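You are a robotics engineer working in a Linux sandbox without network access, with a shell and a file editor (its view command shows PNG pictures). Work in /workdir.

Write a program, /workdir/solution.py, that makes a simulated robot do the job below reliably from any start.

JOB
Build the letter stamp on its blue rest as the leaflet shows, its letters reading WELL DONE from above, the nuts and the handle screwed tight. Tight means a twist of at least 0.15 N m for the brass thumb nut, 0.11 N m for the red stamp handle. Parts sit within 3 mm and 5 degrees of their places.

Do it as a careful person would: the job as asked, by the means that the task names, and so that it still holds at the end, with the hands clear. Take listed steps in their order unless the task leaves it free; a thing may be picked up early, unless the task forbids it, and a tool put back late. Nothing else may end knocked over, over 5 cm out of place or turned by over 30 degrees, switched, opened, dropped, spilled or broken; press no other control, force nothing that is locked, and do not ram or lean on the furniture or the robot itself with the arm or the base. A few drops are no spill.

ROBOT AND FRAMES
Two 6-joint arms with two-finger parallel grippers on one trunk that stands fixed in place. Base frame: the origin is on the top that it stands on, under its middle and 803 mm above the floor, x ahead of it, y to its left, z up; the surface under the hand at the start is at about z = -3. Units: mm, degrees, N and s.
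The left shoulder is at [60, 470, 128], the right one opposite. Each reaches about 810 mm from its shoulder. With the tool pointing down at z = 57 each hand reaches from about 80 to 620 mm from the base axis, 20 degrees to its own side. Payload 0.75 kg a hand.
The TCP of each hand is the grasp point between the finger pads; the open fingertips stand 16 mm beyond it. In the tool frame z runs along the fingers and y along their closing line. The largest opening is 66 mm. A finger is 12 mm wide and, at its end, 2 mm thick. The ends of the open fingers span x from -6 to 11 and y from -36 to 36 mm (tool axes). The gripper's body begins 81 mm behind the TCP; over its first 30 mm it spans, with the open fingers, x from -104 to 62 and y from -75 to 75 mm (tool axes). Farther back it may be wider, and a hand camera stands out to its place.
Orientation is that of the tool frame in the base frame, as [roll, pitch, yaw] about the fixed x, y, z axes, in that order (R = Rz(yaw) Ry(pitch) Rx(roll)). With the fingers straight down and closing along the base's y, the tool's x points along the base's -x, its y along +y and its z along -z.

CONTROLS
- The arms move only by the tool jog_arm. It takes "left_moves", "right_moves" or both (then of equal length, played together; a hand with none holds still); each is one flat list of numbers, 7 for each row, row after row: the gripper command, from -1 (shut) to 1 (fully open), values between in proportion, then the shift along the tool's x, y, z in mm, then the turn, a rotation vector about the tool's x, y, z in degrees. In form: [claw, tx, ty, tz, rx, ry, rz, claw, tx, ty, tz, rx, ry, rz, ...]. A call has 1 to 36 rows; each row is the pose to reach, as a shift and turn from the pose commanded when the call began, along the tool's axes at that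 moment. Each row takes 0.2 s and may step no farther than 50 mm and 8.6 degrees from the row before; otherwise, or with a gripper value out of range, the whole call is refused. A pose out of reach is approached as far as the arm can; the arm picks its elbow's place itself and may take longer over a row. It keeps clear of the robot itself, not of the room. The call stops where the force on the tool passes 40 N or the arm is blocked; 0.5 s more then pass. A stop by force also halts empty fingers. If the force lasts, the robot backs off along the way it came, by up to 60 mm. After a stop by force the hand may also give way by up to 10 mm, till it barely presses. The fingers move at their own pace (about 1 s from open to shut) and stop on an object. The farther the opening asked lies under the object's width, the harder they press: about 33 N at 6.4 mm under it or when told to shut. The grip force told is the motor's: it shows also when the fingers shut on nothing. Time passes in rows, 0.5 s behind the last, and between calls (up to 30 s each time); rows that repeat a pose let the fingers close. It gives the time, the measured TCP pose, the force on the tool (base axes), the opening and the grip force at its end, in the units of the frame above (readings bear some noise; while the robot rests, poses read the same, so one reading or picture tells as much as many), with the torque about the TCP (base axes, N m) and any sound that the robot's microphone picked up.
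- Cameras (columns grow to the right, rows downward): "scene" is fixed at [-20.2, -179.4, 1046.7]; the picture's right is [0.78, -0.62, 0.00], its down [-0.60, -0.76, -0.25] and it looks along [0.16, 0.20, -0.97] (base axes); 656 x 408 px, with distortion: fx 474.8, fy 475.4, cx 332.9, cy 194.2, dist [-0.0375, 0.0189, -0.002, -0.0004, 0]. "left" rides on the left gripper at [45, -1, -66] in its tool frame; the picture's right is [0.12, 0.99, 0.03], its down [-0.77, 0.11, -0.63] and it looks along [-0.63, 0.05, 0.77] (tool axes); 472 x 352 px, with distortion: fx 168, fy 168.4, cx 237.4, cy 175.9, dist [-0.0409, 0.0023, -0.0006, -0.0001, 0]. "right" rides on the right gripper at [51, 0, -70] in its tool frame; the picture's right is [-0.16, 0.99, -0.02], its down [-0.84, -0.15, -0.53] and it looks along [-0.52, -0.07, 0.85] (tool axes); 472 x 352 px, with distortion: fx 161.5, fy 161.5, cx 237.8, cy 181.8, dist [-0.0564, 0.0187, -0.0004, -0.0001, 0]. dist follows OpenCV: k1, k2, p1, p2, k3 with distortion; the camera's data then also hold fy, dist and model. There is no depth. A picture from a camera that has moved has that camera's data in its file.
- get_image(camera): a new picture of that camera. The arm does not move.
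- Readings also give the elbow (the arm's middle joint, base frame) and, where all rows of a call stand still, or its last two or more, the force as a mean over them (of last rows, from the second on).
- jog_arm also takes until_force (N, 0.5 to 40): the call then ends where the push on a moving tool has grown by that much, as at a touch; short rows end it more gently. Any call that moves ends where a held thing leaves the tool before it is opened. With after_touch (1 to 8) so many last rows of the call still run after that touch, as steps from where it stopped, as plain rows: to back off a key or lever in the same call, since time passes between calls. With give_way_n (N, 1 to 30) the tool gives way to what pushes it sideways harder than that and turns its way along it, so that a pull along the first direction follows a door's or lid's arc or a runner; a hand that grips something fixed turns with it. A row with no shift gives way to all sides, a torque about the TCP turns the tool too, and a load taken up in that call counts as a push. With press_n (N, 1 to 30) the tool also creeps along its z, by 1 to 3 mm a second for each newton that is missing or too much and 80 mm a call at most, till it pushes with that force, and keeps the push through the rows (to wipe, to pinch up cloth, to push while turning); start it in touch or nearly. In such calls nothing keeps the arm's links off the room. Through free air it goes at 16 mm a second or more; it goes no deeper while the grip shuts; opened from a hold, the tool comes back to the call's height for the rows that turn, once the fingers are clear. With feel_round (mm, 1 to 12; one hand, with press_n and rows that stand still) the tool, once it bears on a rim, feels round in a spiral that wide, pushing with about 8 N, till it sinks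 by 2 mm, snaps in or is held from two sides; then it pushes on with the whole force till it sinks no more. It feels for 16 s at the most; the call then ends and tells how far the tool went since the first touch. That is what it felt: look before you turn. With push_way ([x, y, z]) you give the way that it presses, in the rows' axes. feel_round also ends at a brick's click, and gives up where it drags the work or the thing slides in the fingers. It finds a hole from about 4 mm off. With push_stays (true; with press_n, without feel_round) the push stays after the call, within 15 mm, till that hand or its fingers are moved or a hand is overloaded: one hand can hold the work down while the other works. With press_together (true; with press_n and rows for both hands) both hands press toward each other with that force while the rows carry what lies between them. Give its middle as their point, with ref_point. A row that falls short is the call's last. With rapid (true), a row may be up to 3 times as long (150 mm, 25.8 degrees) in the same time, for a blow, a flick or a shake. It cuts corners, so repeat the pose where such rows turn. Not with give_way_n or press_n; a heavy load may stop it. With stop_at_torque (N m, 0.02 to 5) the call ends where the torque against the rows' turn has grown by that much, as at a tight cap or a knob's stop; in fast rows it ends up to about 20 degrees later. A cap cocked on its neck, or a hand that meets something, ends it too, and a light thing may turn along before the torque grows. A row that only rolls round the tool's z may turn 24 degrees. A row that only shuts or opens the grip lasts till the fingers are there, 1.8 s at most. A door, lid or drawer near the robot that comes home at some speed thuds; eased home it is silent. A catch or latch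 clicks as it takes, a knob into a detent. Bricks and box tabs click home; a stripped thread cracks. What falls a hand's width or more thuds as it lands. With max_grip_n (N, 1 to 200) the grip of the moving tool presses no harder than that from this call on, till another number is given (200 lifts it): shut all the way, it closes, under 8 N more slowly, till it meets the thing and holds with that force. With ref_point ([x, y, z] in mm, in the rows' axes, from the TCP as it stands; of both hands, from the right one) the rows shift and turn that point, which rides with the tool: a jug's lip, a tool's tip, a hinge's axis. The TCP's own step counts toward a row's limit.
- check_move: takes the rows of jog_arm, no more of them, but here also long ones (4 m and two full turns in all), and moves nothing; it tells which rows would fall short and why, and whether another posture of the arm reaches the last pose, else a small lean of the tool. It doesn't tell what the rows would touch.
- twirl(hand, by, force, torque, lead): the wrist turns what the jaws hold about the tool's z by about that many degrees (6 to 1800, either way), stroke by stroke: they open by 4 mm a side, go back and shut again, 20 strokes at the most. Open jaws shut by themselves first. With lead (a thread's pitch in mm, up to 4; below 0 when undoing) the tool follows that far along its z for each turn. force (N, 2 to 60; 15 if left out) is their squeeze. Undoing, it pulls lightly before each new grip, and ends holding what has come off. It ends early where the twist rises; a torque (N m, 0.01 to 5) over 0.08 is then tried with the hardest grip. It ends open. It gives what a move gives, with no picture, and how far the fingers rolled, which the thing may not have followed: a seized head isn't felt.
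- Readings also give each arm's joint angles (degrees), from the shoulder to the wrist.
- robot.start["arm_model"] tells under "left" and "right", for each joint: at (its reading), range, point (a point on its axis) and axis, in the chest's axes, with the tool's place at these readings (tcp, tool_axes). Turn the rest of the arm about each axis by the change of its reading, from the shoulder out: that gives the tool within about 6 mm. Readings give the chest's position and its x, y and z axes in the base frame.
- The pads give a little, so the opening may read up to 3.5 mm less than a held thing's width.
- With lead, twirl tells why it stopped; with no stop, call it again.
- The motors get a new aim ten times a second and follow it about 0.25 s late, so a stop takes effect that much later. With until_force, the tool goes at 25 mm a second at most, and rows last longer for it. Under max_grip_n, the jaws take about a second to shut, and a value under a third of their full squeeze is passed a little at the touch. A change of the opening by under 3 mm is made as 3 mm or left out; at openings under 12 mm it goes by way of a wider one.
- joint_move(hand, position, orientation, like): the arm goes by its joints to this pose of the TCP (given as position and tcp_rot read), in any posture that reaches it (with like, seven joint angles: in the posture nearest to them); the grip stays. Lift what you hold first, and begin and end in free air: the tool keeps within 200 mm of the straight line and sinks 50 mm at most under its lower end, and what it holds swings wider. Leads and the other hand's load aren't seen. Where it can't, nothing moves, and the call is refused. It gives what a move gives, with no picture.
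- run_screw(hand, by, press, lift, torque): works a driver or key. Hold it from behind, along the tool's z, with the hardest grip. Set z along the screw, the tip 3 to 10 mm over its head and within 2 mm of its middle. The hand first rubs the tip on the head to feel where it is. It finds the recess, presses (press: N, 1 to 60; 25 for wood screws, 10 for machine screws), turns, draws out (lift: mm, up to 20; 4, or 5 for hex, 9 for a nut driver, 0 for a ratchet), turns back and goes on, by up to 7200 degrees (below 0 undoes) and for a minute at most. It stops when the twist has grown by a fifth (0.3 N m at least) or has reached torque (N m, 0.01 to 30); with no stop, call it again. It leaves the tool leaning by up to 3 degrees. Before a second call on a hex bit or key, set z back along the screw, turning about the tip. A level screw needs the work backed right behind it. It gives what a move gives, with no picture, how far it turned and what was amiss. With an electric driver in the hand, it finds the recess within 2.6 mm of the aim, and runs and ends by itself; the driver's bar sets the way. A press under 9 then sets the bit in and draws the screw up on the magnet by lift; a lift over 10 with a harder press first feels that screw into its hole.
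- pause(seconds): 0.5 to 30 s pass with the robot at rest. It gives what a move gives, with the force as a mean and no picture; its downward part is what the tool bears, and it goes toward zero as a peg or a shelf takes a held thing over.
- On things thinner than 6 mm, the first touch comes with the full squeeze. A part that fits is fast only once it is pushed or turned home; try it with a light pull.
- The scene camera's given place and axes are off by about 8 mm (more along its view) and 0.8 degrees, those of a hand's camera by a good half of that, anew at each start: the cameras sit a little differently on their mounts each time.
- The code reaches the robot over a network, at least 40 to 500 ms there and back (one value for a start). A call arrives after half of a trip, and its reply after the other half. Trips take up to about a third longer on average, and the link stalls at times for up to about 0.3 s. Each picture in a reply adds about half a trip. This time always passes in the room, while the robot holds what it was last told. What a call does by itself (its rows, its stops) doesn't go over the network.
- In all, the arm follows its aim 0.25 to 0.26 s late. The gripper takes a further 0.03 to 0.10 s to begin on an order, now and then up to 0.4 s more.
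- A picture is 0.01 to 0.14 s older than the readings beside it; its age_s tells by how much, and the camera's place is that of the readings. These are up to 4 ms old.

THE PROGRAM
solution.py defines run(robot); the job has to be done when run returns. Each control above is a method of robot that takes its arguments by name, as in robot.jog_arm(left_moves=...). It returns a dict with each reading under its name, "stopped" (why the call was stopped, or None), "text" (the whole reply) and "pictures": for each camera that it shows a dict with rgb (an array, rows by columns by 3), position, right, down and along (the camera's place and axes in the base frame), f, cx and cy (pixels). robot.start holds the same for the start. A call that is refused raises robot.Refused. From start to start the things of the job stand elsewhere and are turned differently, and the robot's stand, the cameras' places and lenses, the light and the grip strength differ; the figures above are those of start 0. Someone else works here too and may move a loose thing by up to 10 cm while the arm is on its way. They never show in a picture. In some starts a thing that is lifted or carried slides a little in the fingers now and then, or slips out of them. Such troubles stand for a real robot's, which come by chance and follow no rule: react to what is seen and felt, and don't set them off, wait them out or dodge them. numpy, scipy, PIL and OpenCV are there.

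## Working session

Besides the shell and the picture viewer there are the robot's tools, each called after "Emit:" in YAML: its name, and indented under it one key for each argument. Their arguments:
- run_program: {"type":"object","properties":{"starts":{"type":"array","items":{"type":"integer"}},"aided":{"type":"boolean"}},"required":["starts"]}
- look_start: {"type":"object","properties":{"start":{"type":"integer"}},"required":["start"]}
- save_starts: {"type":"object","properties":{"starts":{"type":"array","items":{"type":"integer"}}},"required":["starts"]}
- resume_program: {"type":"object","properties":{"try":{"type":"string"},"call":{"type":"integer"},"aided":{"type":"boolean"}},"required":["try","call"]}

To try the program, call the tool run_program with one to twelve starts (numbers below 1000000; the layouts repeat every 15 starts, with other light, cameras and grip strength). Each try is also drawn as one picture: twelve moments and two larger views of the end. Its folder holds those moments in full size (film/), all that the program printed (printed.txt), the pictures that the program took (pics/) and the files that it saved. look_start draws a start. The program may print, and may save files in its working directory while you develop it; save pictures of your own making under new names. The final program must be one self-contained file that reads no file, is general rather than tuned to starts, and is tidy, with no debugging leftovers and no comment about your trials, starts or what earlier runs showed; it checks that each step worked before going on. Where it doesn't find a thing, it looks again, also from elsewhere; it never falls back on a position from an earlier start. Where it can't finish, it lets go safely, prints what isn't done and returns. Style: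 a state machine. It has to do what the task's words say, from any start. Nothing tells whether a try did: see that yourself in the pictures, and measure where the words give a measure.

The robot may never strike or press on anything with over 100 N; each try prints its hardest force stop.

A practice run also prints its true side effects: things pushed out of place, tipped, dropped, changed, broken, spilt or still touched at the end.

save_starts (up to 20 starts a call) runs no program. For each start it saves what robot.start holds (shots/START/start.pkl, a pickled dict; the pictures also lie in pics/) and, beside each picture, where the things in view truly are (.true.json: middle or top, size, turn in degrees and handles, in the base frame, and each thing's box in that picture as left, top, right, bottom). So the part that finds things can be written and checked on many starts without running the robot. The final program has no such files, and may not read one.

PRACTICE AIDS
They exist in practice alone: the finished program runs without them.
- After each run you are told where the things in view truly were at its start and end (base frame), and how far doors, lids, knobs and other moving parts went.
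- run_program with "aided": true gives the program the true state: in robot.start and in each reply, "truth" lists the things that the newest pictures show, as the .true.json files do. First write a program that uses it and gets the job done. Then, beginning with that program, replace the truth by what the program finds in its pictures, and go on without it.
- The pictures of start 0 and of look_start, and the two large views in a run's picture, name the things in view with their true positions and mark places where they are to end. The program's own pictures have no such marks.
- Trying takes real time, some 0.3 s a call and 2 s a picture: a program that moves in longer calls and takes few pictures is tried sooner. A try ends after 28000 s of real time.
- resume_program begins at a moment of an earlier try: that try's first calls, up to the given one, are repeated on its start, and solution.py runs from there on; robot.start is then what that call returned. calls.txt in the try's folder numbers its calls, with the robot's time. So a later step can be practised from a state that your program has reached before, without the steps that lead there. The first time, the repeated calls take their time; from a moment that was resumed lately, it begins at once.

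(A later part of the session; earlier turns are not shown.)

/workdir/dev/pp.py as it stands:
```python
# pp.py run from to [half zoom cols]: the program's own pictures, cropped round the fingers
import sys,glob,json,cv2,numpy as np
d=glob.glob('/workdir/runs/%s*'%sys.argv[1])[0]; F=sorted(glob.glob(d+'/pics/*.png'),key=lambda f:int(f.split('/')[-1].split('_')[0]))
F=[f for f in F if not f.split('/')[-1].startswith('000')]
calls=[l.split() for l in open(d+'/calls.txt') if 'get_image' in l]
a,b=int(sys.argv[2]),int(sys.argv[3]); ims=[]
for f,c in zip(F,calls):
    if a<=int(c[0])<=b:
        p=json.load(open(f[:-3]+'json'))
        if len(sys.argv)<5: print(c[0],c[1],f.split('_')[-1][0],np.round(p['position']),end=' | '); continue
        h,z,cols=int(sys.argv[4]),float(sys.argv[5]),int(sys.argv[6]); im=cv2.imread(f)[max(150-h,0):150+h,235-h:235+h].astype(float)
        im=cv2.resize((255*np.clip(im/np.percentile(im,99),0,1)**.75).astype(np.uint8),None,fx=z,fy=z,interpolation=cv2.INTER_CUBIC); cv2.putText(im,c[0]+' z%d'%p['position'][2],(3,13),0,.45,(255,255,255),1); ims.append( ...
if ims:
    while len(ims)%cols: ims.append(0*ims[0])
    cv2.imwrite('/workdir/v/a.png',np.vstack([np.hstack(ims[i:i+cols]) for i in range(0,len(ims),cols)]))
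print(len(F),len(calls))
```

```bash
cd /workdir && python dev/pp.py 045_start80 361 403 100 1.5 3; sed -n 370,402p runs/045_start80/calls.txt | awk '{printf "%s:%s%s ", $1, $2, ($4=="get_image"?"P":"")}'; grep -n -A42 "TIGHTEN nut" runs/044_start68/say.txt | cut -c1-140 | head -90
```

```text
172 172
370:812.9P 371:814.8 372:816.6 373:822.4 374:827.7 375:829.1 376:831.7 377:833.9 378:834.3P 379:836.3 380:838.2 381:845.5 382:852.9 383:855.4 384:858.0 385:859.3 386:867.1 387:875.2 388:875.5P 389:878.4 390:880.3 391:882.7 392:884.7 393:886.3 394:886.6P 395:888.5 396:890.2 397:892.1 398:893.3 399:894.6 400:895.8 401:897.3 402:899.6 577:TIGHTEN nut t=907 s=0.962
578-  claw 465 37 36.6 0.1
579-  twist 467 -220 j7 -153.5 M 0.00 lag -0.3 w 36.6 F (-0 1 0) (4.7 1.6 17.4)
580- look 468 re:163/0.54/2.0 re:157/0.53/1.8 st:164/0.49/4.9 st:178/0.48/4.5 nu:74/0.74/0.7 pl:76/0.54/4.0 off (0.4 0.3 0.1) fz (-0.0 -0.1 
581-  go 469 r (167 67 53) err (-0.4 -0.1 -4.2) 0.5 F (2 7 -0) j7 -154
582-  go 470 r (168 66 58) err (-0.1 -0.7 0.8) 0.3 F (-0 0 -3) j7 -154
583-  claw 471 0 20.1 32.3
584-  twist 472 6 j7 -149.6 M 0.17 lag 0.9 w 20.1 F (1 2 0) (-1.6 -2.8 20.8)
585-  twist 473 6 j7 -143.9 M 0.13 lag 1.2 w 20.1 F (2 8 2) (-1.9 -2.6 20.7)
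586-  twist 474 6 j7 -138.0 M 0.14 lag 1.3 w 20.1 F (1 4 0) (-2.2 -2.4 20.7)
587-  twist 475 6 j7 -132.2 M 0.21 lag 1.5 w 20.1 F (1 3 -1) (-2.4 -2.1 20.7)
588-  twist 476 6 j7 -126.6 M 0.24 lag 1.8 w 20.1 F (2 4 0) (-2.4 -1.9 21.0)
589-  twist 477 6 j7 -120.8 M 0.30 lag 2.0 w 20.1 F (2 5 0) (-2.5 -1.5 21.0)
590-RELEASE nut t=924 s=0.962
591-  claw 478 37 37.2 0.0
592-  go 479 r (166 69 103) err (-0.6 0.8 -1.2) 0.3 F (1 2 -2) j7 -121
593- look 480 re:237/0.50/1.4 re:237/0.49/0.9 st:222/0.46/4.9 st:193/0.44/3.6 nu:58/0.77/1.3 pl:202/0.53/5.6m0.5 off (0.1 0.1 -0.1) fz (0.0 
594-SNAP 480
595-GRASP nut t=928 s=0.962
596-  grip yaw 105 lean 0 cramped 0
597-  go 482 r (33 -314 49) err (-0.4 -0.5 0.9) 0.5 F (-1 -1 2) j7 -2
598- look 483 nu:63/0.78/2.2
599-  go 484 r (34 -314 21) err (-0.3 -0.4 -0.2) 0.3 F (0 -0 2) j7 -1
600- look 485 nu:67/0.58/1.4 nu:67/0.59/1.5
601-  claw 486 0 21.1 32.9
602-CARRY nut t=943 s=0.962
603-  is_fast False
604-  go 487 r (34 -314 47) err (0.4 -0.2 0.3) 0.5 F (-1 0 -3) j7 -1
605-  go 489 r (204 -38 99) err (0.6 -0.7 -0.4) 0.3 F (-0 -0 2) j7 -150
606- look 490 nu:57/0.84/0.4 re:217/0.49/1.9 re:217/0.50/1.0 st:198/0.49/3.9 st:130/0.45/2.8 nu:64/0.80/1.1 pl:161/0.52/2.9m0.3 hand (-2.8 -
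607-SEAT nut t=954 s=0.962
608-  go 491 r (203 -39 71) err (-0.6 -1.6 -0.7) 0.1 F (1 0 2) j7 -152
609- look 492 nu:58/0.80/0.9 re:123/0.47/2.4 re:122/0.33/1.2 st:255/0.46/4.7 st:255/0.46/5.0 nu:64/0.70/1.1 pl:168/0.49/2.9m0.3 hand (-2.8 -
610-  go 493 r (203 -39 66) err (-0.6 -1.2 -1.0) 0.4 F (-2 -2 0) j7 -152
611-  go 494 r (203 -38 67) err (-0.1 0.3 0.1) 0.2 F (-0 -2 -0) j7 -151
612-  go 495 r (204 -37 63) err (1.1 0.7 3.5) 0.5 F (-1 -2 13) j7 -151
613- look 496 nu:58/0.75/1.5 re:193/0.47/1.7 re:201/0.48/0.8 st:256/0.46/4.5 st:255/0.45/4.7 nu:60/0.69/1.3 pl:161/0.51/3.1 hand (-2.9 -0.0 
614-  twist 498 320 j7 167.6 M 0.03 lag 0.2 w 20.8 F (0 -1 2) (0.7 -2.9 25.2)
615- look 499 nu:56/0.64/1.7 re:66/0.53/1.3 re:66/0.53/0.4 st:90/0.68/3.4 pl:70/0.62/1.8 hand (-2.8 -0.0 -19.5) 0.0 off (0.0 0.2 5.9) fz (0.
616-SCREW nut t=975 s=0.962
617-  claw 500 37 36.9 0.1
618-  twist 502 -319 j7 -150.8 M 0.02 lag -0.4 w 36.9 F (-0 -0 -1) (-0.5 -3.9 25.5)
619- look 503 re:216/0.53/0.7 re:214/0.51/0.6 st:257/0.46/4.4 st:256/0.45/4.6 nu:52/0.67/1.5 nu:66/0.71/1.4 pl:163/0.54/2.6 off (0.2 0.4 5.9
--
682:TIGHTEN nut t=1126 s=0.962
683-  claw 572 37 36.6 0.0
684-  go 573 r (205 -36 56) err (0.6 -1.0 -1.7) 0.5 F (-1 -4 0) j7 -122
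685-  twist 574 -29 j7 -149.6 M -0.01 lag -0.4 w 36.6 F (0 -0 -1) (0.4 -0.3 18.1)
686- look 575 re:187/0.55/1.0 re:148/0.55/0.4 st:253/0.52/4.6 st:252/0.52/4.9 nu:45/0.59/1.3 nu:45/0.58/1.1 nu:72/0.64/3.0 pl:160/0.59/1.0 o
687-  go 576 r (204 -37 56) err (0.5 -0.1 -1.5) 0.2 F (0 2 -1) j7 -151
688-  go 577 r (204 -37 58) err (0.5 0.6 0.6) 0.1 F (1 1 -1) j7 -151
689-  claw 578 0 20.8 33.2
690-  twist 579 6 j7 -146.2 M 0.17 lag 1.2 w 20.8 F (-1 -2 -0) (-1.3 -2.6 21.0)
691-  twist 580 6 j7 -140.3 M 0.17 lag 1.4 w 20.8 F (0 1 0) (-1.3 -2.5 21.0)
692-  twist 581 6 j7 -134.5 M 0.19 lag 1.6 w 20.8 F (1 0 0) (-1.5 -2.4 21.1)
693-  twist 582 6 j7 -128.5 M 0.18 lag 1.6 w 20.8 F (1 2 1) (-1.7 -2.3 21.0)
694-  twist 583 6 j7 -122.6 M 0.20 lag 1.7 w 20.8 F (1 2 0) (-2.2 -2.3 21.1)
695-  twist 584 6 j7 -116.3 M 0.21 lag 1.4 w 20.8 F (-0 1 0) (-2.4 -2.7 21.1)
696-  twist 585 6 j7 -110.6 M 0.23 lag 1.7 w 20.8 F (1 1 -0) (-2.6 -2.7 21.1)
697-  twist 586 6 j7 -104.4 M 0.22 lag 1.6 w 20.8 F (0 2 -0) (-2.8 -2.6 21.1)
698-  twist 587 6 j7 -98.6 M 0.25 lag 1.8 w 20.8 F (-1 1 0) (-2.9 -2.6 21.1)
699-  twist 588 6 j7 -92.5 M 0.24 lag 1.8 w 20.8 F (1 0 -1) (-3.5 -2.5 21.4)
700-  twist 589 6 j7 -86.5 M 0.25 lag 1.8 w 20.8 F (-0 0 -0) (-3.9 -2.6 21.6)
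701-RELEASE nut t=1148 s=0.962
702-  claw 590 37 36.9 0.1
703-  go 591 r (201 -38 104) err (-0.6 -0.3 0.2) 0.3 F (-0 1 -2) j7 -86
704- look 592 re:247/0.35/1.8 re:248/0.56/1.1 st:96/0.40/3.0 st:91/0.42/2.3 nu:61/0.58/1.9m0.5 nu:61/0.59/2.0m0.5 MISSING ['stack'] off (0.1
705:TIGHTEN nut t=1151 s=0.962
706-  claw 593 37 36.9 0.0
707-  go 594 r (167 65 77) err (-1.5 -1.2 1.5) 0.1 F (-0 -0 1) j7 -152
708- look 595 re:234/0.52/1.9 re:240/0.51/1.1 st:84/0.44/2.5 st:83/0.45/2.7 nu:61/0.72/1.1 pl:52/0.52/2.7 off (0.4 0.2 0.5) fz (0.0 0.2 -0.1
709-  go 596 r (169 66 58) err (0.1 -0.2 0.6) 0.2 F (1 -0 2) j7 -152
710-  claw 597 0 20.5 33.4
711-  twist 598 6 j7 -148.0 M 0.35 lag 2.2 w 20.8 F (0 -2 0) (-1.9 -2.9 20.2)
712-RELEASE nut t=1164 s=0.962
713-  claw 599 37 36.9 0.0
714-  go 600 r (169 66 104) err (-0.2 0.1 0.6) 0.2 F (0 1 -2) j7 -147
715- look 601 re:297/0.59/1.0 re:299/0.55/1.1 st:94/0.51/0.6 st:91/0.49/0.4 nu:64/0.69/0.8 nu:25/0.38/0.8 nu:25/0.40/0.9 pl:90/0.69/1.7 off 
716-SNAP 601
717-GRASP handle t=1168 s=0.962
718-  grip yaw 90 lean 0 cramped 0
719-  go 603 r (9 -250 68) err (-0.5 0.3 1.1) 0.2 F (-0 -0 1) j7 4
720- look 604 ha:49/0.70/3.1
721-  go 605 r (10 -248 42) err (0.2 2.2 -0.0) 0.3 F (-0 0 2) j7 3
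722- look 606 ha:68/0.49/1.2 ha:67/0.50/1.9
723-  claw 607 0 28.8 32.4
724-CARRY handle t=1184 s=0.962
725-  is_fast False
726-  go 608 r (10 -247 68) err (-0.5 1.1 1.0) 0.2 F (0 1 -3) j7 3
727-  go 609 r (181 12 120) err (-0.5 -0.1 0.2) 0.2 F (-0 -1 -0) j7 -154
```

View /workdir/v/a.png

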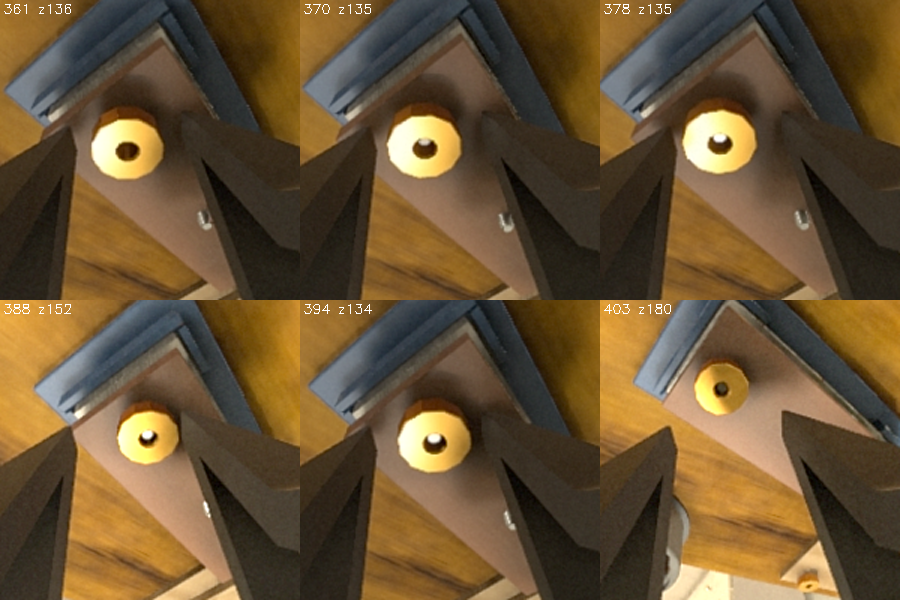

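```bash
cd /workdir && wc -l src/*.py && cat src/j_job.py
```

```text
  217 src/a_geom.py
  136 src/b_parts.py
   63 src/c_belief.py
  133 src/d_things.py
  153 src/e_view.py
  201 src/f_hand.py
  150 src/g_find.py
  157 src/h_parts.py
  205 src/i_bench.py
  473 src/j_job.py
 1888 total


# ----------------------------------------------------------------- the job

PATIENCE = 8
ELBOW_ROOM = 132.0
SLOW, BRISK = 7.5, 15.0
SNUG = 0.1
WRIST_FRICTION = 0.04
ASKEW, FALLEN = 6.0, 25.0
LEAN_BACK, LEAN_AHEAD = -52.0, 36.0


class Job(Bench):
    """The state machine: each state does one step and returns the next state."""

    def __init__(self, robot):
        super().__init__(robot)
        self.part, self.yaw = self.rest, 0.0

    def run(self, state):
        while state:
            try:
                state = state()
            except (Trouble, self.robot.Refused, ValueError, cv2.error) as trouble:
                print("%s: %s" % (self.part.name, trouble))
                self.part.troubles += 1
                way_out = {self.give_up: self.finish, self.finish: None}
                state = way_out.get(state, self.recover if self.part.troubles < PATIENCE else self.give_up)
        missing = [part.name for part in self.steps if not part.done]
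        print("Not done: %s." % ", ".join(missing) if missing else "The stamp is built.")

    def get_bearings(self):
        """Both hands look at the rest from several sides, which shows how their readings err."""
        self.use(None)
        self.find(self.rest)
        for side in ("right", "left"):
            self.use(side)
            missed, self.hand.claw = 0, 1.0
            for height, yaw in ((150, 0), (60, 10), (105, 70), (75, -60)):
                rest = self.rest.pose()
                self.hand.travel(self.vantage(rest[:3, 3], height + 50 * self.frame.placed, yaw_of(rest) + 90 + yaw), 60)
                missed += len(self.look(self.rest))
                if missed > 1:
                    self.rest.lose()
                    raise Trouble("the rest is no longer where it stood")
        return self.make_room if norm(self.rest.pose()[:2, 3]) < ELBOW_ROOM and not self.frame.placed else self.choose

    def make_room(self):
        """Draw the rest a little way from the trunk, end by end, so that a hand can turn above it."""
        rest, middle = self.rest, (LEDGE_FROM + LEDGE_TO + WALL_THICK) / 2
        spot = rest.pose()[:2, 3]
        goal = flat(*unit(spot) * min(ELBOW_ROOM + 8 - norm(spot), 38)) @ rest.pose()
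        grips = [flat(end * middle * rest.scale(), 0, REST_FLOOR + 2 + TIP, 90) @ DOWN @ flat(x=-3) for end in (-1, 1)]
        for _ in range(8):
            ways = [(goal @ grip - rest.pose() @ grip)[:2, 3] @ unit(spot) for grip in grips]
            if np.mean(ways) < 6 and max(ways) < 10:
                break
            self.use(rest.side)
            grip, hand = grips[np.argmax(ways)], self.hand
            hand.open_to(42)
            hand.travel(flat(z=25) @ rest.pose() @ grip, 70)
            self.look(rest)
            hand.move(rest.pose() @ grip, step=5, free=False)
            hand.open_to(0)
            hand.move(flat(*unit(spot) * min(max(ways) + 12, 32)) @ hand.pose(), step=4, free=False)
            hand.open_to(42)
            self.find(rest)
        return self.choose

    def choose(self):
        waiting = [part for part in self.steps if not part.done]
        if not waiting:
            return self.check_stamp
        for self.part in waiting:
            if not self.part.known and (self.part is waiting[0] or not self.part.letter):
                self.find(self.part)
        part = self.part = waiting[0]
        if not part.placed and norm(part.off_place()) < 70:
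            self.rest.stir(0.5)
            if self.rest in self.look(*self.stamp(), part):
                self.find(self.rest)
            if part.found_in_place():
                part.put_in_place()
        self.use_hand_for(part)
        return self.grasp if not part.placed else self.screw if part.torque else self.choose

    def use_hand_for(self, part):
        """Take a hand that reaches the part and, if either does, its place too."""
        def merit(side):
            return [self.hands[side].reaches_down_to(end) for end in (part.pose(), part.target())] + [side == part.side]

        self.use(max(SIDES, key=merit))

    def place_yaw(self, grip):
        """The yaw in its place at which the part, held by this grip, suits the wrist; and the wrist's angle."""
        part = self.part
        reached = [(yaw, self.hand.angles_for(part.target() @ flat(yaw=yaw) @ grip)) for yaw in part.turns]
        best = 155 * SIDES[self.hand.side] if part.torque else 0
        return min(((yaw, 999 if angles is None else angles[5]) for yaw, angles in reached), key=lambda pair: abs(pair[1] - best))

    def gets_home(self, grip):
        """Whether the part can be put in its place by this grip: no finger fits between the letters of a word."""
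        crosswise = self.part.letter and abs(grip[1, 1]) < 0.5
        return not crosswise and self.hand.reaches(self.part.target() @ flat(yaw=self.place_yaw(grip)[0]) @ grip)

    def choose_grip(self):
        """The tool's pose on the part that keeps the fingers clear of other parts and the wrist off its limits."""
        part, fingers = self.part, finger_shape(self.part.opening)
        others = np.vstack([apply(other.pose(), other.shape.seen_from(np.array([0, 0, 1e3]))[0] * other.scale())
                            for other in self.parts if other.known and other is not part])

        def cost(grip, own):
            goal = part.pose() @ grip
            angles = self.hand.angles_for(goal)
            if angles is None:
                return np.inf
            wrist = max(abs(angles[5]) - 5, 0)
            if not part.torque and self.gets_home(grip):
                wrist, own = max(wrist, abs(self.place_yaw(grip)[1])), own - 28
            failed = sum((goal[:3, 1] @ other[:3, 1] + 0.1) ** 4 * (norm(goal[:3, 3] - other[:3, 3]) < 10) for other in part.failed_grips)
            gap = min(fingers.gap(apply(inv(goal), others)), 4)
            return own + (wrist / 100) ** 6 + 6 * self.hand.cramped(angles) + 30 * failed - 3 * gap

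        return min(part.grips(), key=lambda option: cost(*option))[0]

    def grasp(self):
        part = self.part
        if tilt_of(part.pose()) > FALLEN:
            self.close_on(self.fallen_grip, part.width + 8)
            return self.set_down
        grip = self.choose_grip()
        self.close_on(lambda: part.pose() @ grip, part.opening)
        return self.carry if self.gets_home(grip) else self.set_down

    def close_on(self, grip, opening):
        """Take hold of the part; grip gives the tool's pose on it, as it is now believed to lie."""
        part, hand = self.part, self.hand
        part.failed_grips.append(grip())
        hand.claw = 2 * min(opening / WIDEST, 1) - 1
        hand.travel(flat(z=25) @ grip())
        if self.look(part):
            raise Trouble("it is no longer where it lay")
        if norm((grip() - hand.pose())[:2, 3]) > 1.5:
            hand.move(flat(z=15) @ grip())
        for _ in range(2):
            hand.move(grip(), step=5 if part.hint is None else 2, free=False)
            self.look(part)
            if abs(inv(grip()) @ hand.pose())[:3, 3].max() < 3:
                break
        else:
            raise Trouble("the fingers did not get down beside it")
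        hand.open_to(0, max_grip_n=200)
        if not self.holds():
            raise Trouble("the fingers did not close on it")
        part.failed_grips.pop()
        held = pose((inv(hand.pose()) @ part.pose())[:3, 3] * (1, 0, 1), (inv(grip()) @ part.pose())[:3, :3])
        tilt = spin = 0.3
        if part.torque:  # It is round, and may have lain a little askew if it had strayed.
            held, tilt, spin = held @ flat(yaw=np.degrees(np.arctan2(-held[1, 0], held[1, 1]))), 0.3 if part.hint is None else 6, 8
        part.put(hand, (0, 0, 0), held, (0.5, 0.15, 0.5, 0.2, tilt, spin))

    def spare_spot(self):
        """A pose on the bare table beyond the rest, on the hand's side, where the hand has room to lean."""
        side = SIDES[self.hand.side]
        return self.table.pose() @ flat(self.rest.pose()[0, 3] + 100 if self.rest.known else 280, 135 * side, 0, -90 * side)

    def shared_spot(self):
        """A pose on the bare table, clear of the rest, that both hands reach."""
        spots = [self.table.pose() @ flat(x, y, 0, -90 * SIDES[self.hand.side]) for y in (0, -40, 40) for x in range(150, 340, 20)]
        spots = [spot for spot in spots if all(hand.reaches_down_to(spot @ flat(z=150)) for hand in self.hands.values())]
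        return max(spots, key=lambda spot: min(self.rest.shape.gap(apply(inv(self.rest.pose()), spot[None, :3, 3])), 60))

    def fallen_grip(self):
        """The tool's pose across the head of a fallen part; it leans toward the head where there is room."""
        part, spare = self.part, self.spare_spot()
        head = part.point(z=part.tip + PINCH)
        upside_down = head[2, 2] < -0.93
        yaw = yaw_of(spare) if upside_down else np.degrees(np.arctan2(head[1, 2], head[0, 2]))
        if norm((head - spare)[:2, 3]) < 45 and (upside_down or head[:3, 2] @ spare[:3, 0] > 0.85):
            height, lean, aside = spare[2, 3] + (6 if upside_down else part.width / 2) + 1.5, LEAN_AHEAD, 0
        else:
            floor = spare[2, 3] + BOARD_TOP if part.letter else apply(part.pose(), part.shape.rows[:, :3])[:, 2].min()
            height, lean, aside = max(head[2, 3], floor + PINCH + 1.5), 0, 3 * ((part.troubles + 1) % 3 - 1)
        return flat(*head[:2, 3], height, yaw) @ leaning(lean) @ DOWN @ flat(-PAD_MIDDLE, aside, PINCH - TIP)

    def set_down(self):
        """Put the held part on the table, as nearly upright as the hand can lean, for either hand to take it afresh."""
        part, hand = self.part, self.hand
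        if self.is_fast():
            return self.screw
        held = DOWN @ inv(hand.pose()) @ part.pose()
        keeps = part.large or tilt_of(held) > FALLEN or hand.reaches_down_to(part.target())
        spare = self.spare_spot() if keeps else self.shared_spot()
        lean = leaning(np.clip(wrap(-np.degrees(np.arctan2(held[0, 2], held[2, 2])) + 90) - 90, LEAN_BACK, LEAN_AHEAD))
        goal = spare @ flat(z=-apply(lean @ held, part.shape.rows[:, :3] * part.scale())[:, 2].min()) @ lean @ DOWN
        hand.travel(flat(z=25) @ goal)
        hand.move(goal, step=4, free=False)
        hand.open_to(part.opening)
        part.lose()
        hand.lift(50, step=15)
        part.set_downs += 1
        if part.set_downs > 3:
            raise Trouble("it had to be set down once more")
        return self.choose

    def holds(self):
        hand = self.hand
        return abs(hand.opening - self.part.width * self.part.scale()) < 2.5 and hand.reply[hand.side + "_grasp_force"] > 3

    def over_place(self, rise, aside=(0, 0)):
        """The tool's pose that puts the held part so high above its place."""
        return self.part.target() @ flat(*aside, rise, self.yaw) @ inv(self.part.pose()) @ self.hand.pose()

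    def watch(self):
        """Look at the held part and at the stamp; tells whether the stamp is where it was."""
        missing = self.look(self.part, *self.stamp())
        if not self.holds():
            raise Trouble("it slipped out of the fingers")
        return not set(self.stamp()[:2]) <= set(missing)

    def carry(self):
        part, hand = self.part, self.hand
        if self.is_fast():
            return self.screw
        hand.lift(25, step=12)
        if not self.holds():
            raise Trouble("it slipped out of the fingers")
        self.yaw = self.place_yaw(inv(part.pose()) @ hand.pose())[0]
        goal = self.over_place(part.entry + 35)
        if part.large:  # It would hide its place, so the hand first stops beside it.
            beside = [goal @ flat(y=way) for way in range(-100, 101, 20)]
            goal = max(beside, key=lambda aside: (hand.reaches(aside), aside[0, 3]))
        hand.travel(goal)
        if not self.watch():
            self.rest.lose()
            raise Trouble("the rest is no longer where it stood")
        if part.large:
            hand.move(self.over_place(part.entry + 20))
        askew = part.torque and tilt_of(DOWN @ inv(hand.pose()) @ part.pose()) > ASKEW and part.set_downs < 3
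        return self.set_down if askew else self.seat

    def seat(self):
        """Lower the part onto its place, in a widening spiral of tries, until it sinks in."""
        part = self.part
        entry = part.entry * part.scale()
        for attempt in range(12):
            height = self.touch(0.5 * np.sqrt(max(attempt - 1, 0)) * np.array([np.cos(2.4 * attempt), np.sin(2.4 * attempt)]))
            if not part.torque and height < entry - part.sink / 2:
                return self.push_home
            if part.torque and self.thread_takes():
                return self.screw
        raise Trouble("it does not go into its place")

    def touch(self, aside):
        """Lower the held part so far beside its place; tells how high above the place it stops."""
        part, hand = self.part, self.hand
        entry = part.entry * part.scale()
        hand.move(self.over_place(entry + 7, aside), step=15)
        self.watch()
        for rise in (3.5, 3, 2.5):
            hand.move(self.over_place(entry + rise, aside), step=15)
            if norm(part.off_place()[:2] - aside) < max(part.play[0], 0.6):
                break
        hand.move(self.over_place(entry - 4, aside), step=2, free=False)
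        return self.height_after_touch()

    def jostle(self):
        """After a touch, the held part and the stamp may have shifted a little."""
        for part in self.stamp() + [self.part]:
            part.stir(0.6 if part.placed else 0.05)

    def height_after_touch(self):
        self.jostle()
        self.watch()
        return self.part.off_place()[2]

    def run_down(self, rate, axis, press):
        """Turn the held part as far as the wrist goes; tells whether it ran freely."""
        hand = self.hand
        wrist = hand.angles[5]
        hand.swing(WRIST_LIMIT - 5 + wrist * SIDES[hand.side], rate, axis, press, stop_at_torque=SNUG)
        self.part.rise -= THREAD_PITCH * abs(hand.angles[5] - wrist) / 360
        return not hand.reply["stopped"]

    def thread_takes(self):
        """Give the part a first turn; if that does not put it on its thread, wind the wrist back above it."""
        part, hand = self.part, self.hand
        wrist = hand.angles[5]
        self.run_down(SLOW, (inv(hand.pose()) @ part.pose())[0, 3], 3)
        self.height_after_touch()
        if part.off_thread() < 0.2 or self.is_fast():
            return True
        hand.lift(part.entry + 8 - part.off_place()[2])
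        hand.twist(-abs(hand.angles[5] - wrist))
        return False

    def is_fast(self):
        """Whether the held part is caught on its thread, so that the plate follows a light tug."""
        part, hand = self.part, self.hand
        if not part.at_thread():
            return False
        self.look()
        start, held, top = hand.pose(), part.pose(), self.plate.point(z=PLATE_THICK)
        spots = apply(top, np.mgrid[-74:75:2, -28:29:2, :1].reshape(3, -1).T * part.scale())
        before = self.view.colours(spots, self.stack)
        hand.move(pose(top[:3, :3] @ np.r_[np.copysign(4, part.off_place()[:2]), 1.5]) @ start, step=3, free=False)
        self.look()
        if_free, if_fast = (norm(self.view.colours(spots + way, self.stack) - before) for way in (0, (part.pose() - held)[:3, 3]))
        if np.nansum(if_fast ** 2 - 1.5 * if_free ** 2) > 0:
            return False
        hand.move(start, step=3, free=False)
        self.rest.stir(0.3)
        self.height_after_touch()
        return True

    def push_home(self):
        for depth in (1.5, 2.5, 3.5):
            self.hand.move(self.over_place(-depth), step=4, free=False)
            if self.height_after_touch() < depth:
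                return self.release
        raise Trouble("it sticks on its way down")

    def regrip(self, force):
        """Take a fresh grip on the part on its thread, with the wrist wound back."""
        part, hand = self.part, self.hand
        part.put_in_place()
        hand.open_to(part.parting)
        self.jostle()
        grip = flat(z=max(part.rise - 1, 0)) @ part.grip(0)
        yaw, wrist = self.place_yaw(grip)
        grip = flat(yaw=yaw) @ grip
        way = (part.target() @ flat(z=grip[2, 3]) - hand.pose())[:3, 3]
        if norm(way) > 12:
            hand.travel(flat(z=18) @ part.target() @ grip)
        else:
            if norm(way[:2]) > 5 or way[2] > 1.5:  # The fingertips would sweep the part or the plate.
                hand.move(pose(way) @ hand.pose(), step=5)
            hand.twist((hand.angles[5] - wrist) * SIDES[hand.side])
        if part in self.look(*self.stamp(), part):
            part.lose()
            raise Trouble("it is not on its thread")
        goal = part.target() @ flat(*part.off_place()[:2]) @ grip
        for tolerance in (1.0, 1.3, 1.6):
            if norm((inv(goal) @ hand.pose())[:3, 3]) > tolerance:
                hand.move(goal, step=5)
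        hand.open_to(0, max_grip_n=force)
        if not self.holds():
            raise Trouble("the fingers did not close on it")

    def screw(self):
        part = self.part
        self.regrip(14)
        free = self.run_down(BRISK if part.rise > 2.3 * THREAD_PITCH else SLOW, PAD_MIDDLE, np.clip(part.rise - 2, 0, 3))
        return self.screw if free and part.rise > -THREAD_PITCH else self.tighten

    def tighten(self):
        """Twist on by notches with the hardest grip, until the torque is well above what is asked."""
        part, hand = self.part, self.hand
        peaks = []
        while len(peaks) < 14 and not part.tight:
            self.regrip(200)
            gripped, rolled_off, torques = hand.pose() @ PADS, 0.0, [0.0, 0.0]
            while len(torques) < 14 and rolled_off < 3 and not part.tight:
                hand.twist(part.notch)
                rolled_off = abs((inv(hand.pose() @ PADS) @ gripped)[0, 3])
                torques.append(hand.torque() - WRIST_FRICTION)
                part.tight = np.mean(torques[-3:]) > part.torque + 0.055 or torques[-1] > part.torque + 0.1
            peaks.append(np.convolve(torques, (0.5, 0.5)).max())
            part.tight |= sum(peak > part.torque + 0.025 for peak in peaks) > 2  # The grip gives no more.
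            if peaks[-1] < SNUG / 2 and part.rise > -3 * THREAD_PITCH:
                return self.screw
        if not part.tight:
            raise Trouble("it takes only %.2f N m" % max(peaks))
        part.rise = 0.0
        return self.centre if part is self.handle else self.release

    def tighten_again(self):
        """Drawing down the second nut has levelled the plate under the first."""
        self.part = self.nuts[0]
        self.part.tight = False
        self.use_hand_for(self.part)
        return self.tighten

    def centre(self):
        """The frame has some play on its ledges: slide the stamp to their middle by its handle."""
        for _ in range(4):
            self.frame.stir()
            self.look(*self.stamp())
            way = (self.frame.target() - self.frame.pose())[:2, 3]
            if norm(way) < 1.3:
                break
            self.hand.move(flat(*way) @ self.hand.pose(), free=False)
        return self.release

    def release(self):
        part, hand = self.part, self.hand
        hand.open_to(part.parting)
        self.jostle()
        part.put_in_place()
        hand.lift(45, step=20)
        if part in self.look(*self.stamp(), part) and not part.tight:
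            part.lose()
            raise Trouble("it did not stay in its place")
        if part.letter and all(block.placed for block in self.blocks):
            return self.check_letters
        return self.tighten_again if part is self.nuts[1] else self.choose

    def check_letters(self):
        """Before the plate covers them, each letter has to be seen upright in its slot."""
        doubtful = self.blocks
        for x, yaw in ((0, 0), (-25, 30), (25, -30)):
            if doubtful and self.go_over(self.frame.point(x)[:2, 3], 100, yaw_of(self.frame.pose()) + 90 + yaw, "left"):
                missing = self.look(*self.stamp(), *doubtful)
                doubtful = [block for block in doubtful
                            if block in missing or read_letter(self.view, block, block.pose())[1:] != (block.letter, 0)]
        for self.part in doubtful:
            self.part.lose()
        if doubtful:
            raise Trouble("it is not upright in its slot")
        return self.choose

    def check_stamp(self):
        """Measure from two sides how far the parts on top sit from their places."""
        parts = [self.frame, self.plate, *self.nuts, self.handle]
        for part in parts:
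            self.belief.loosen(part, (1, 1, 1, 0.5, 0.5, 1))
        unseen = set(parts)
        for yaw in (-35, 35):
            if self.go_over(self.rest.pose()[:2, 3], 125, yaw_of(self.rest.pose()) + 90 + yaw, "right"):
                unseen &= set(self.look(*self.stamp(), self.handle))
        self.part = self.handle
        if norm(self.frame.off_place()[:2]) > 2.4 and self.handle.troubles < PATIENCE:
            self.handle.troubles += 3
            self.use_hand_for(self.handle)
            self.regrip(200)
            return self.centre
        for part in parts:
            aside, height = norm(part.off_place()[:2]), part.off_place()[2]
            if part in unseen or max(aside, height) > 3 or tilt_of(part.pose()) > 5:
                print("The %s does not seem to sit right in its place." % part.name)
        return self.finish

    def recover(self):
        part = self.part
        hand = self.hand = self.holder() or self.hand
        if part.carrier is hand and self.holds():
            if not self.rest.known:
                self.find(self.rest)
            self.use(hand.side)
            return self.carry if part.troubles % 2 else self.set_down
        if part.known and part.base and not part.placed:
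            part.lose()
        hand.open_to(max(part.parting, hand.opening), max_grip_n=200)
        hand.travel(flat(z=max(TRAVEL_HEIGHT - hand.pose()[2, 3], 0)) @ hand.pose())
        return self.choose if self.rest.known else self.get_bearings

    def give_up(self):
        """Set down what is still held."""
        self.hand = self.holder() or self.hand
        if self.part.carrier is self.hand and self.holds():
            self.part.set_downs = 0
            self.set_down()
        return self.finish

    def finish(self):
        self.hand.open_to(max(self.part.parting, self.hand.opening))
        self.use(None)


def run(robot):
    job = Job(robot)
    job.run(job.get_bearings)
```

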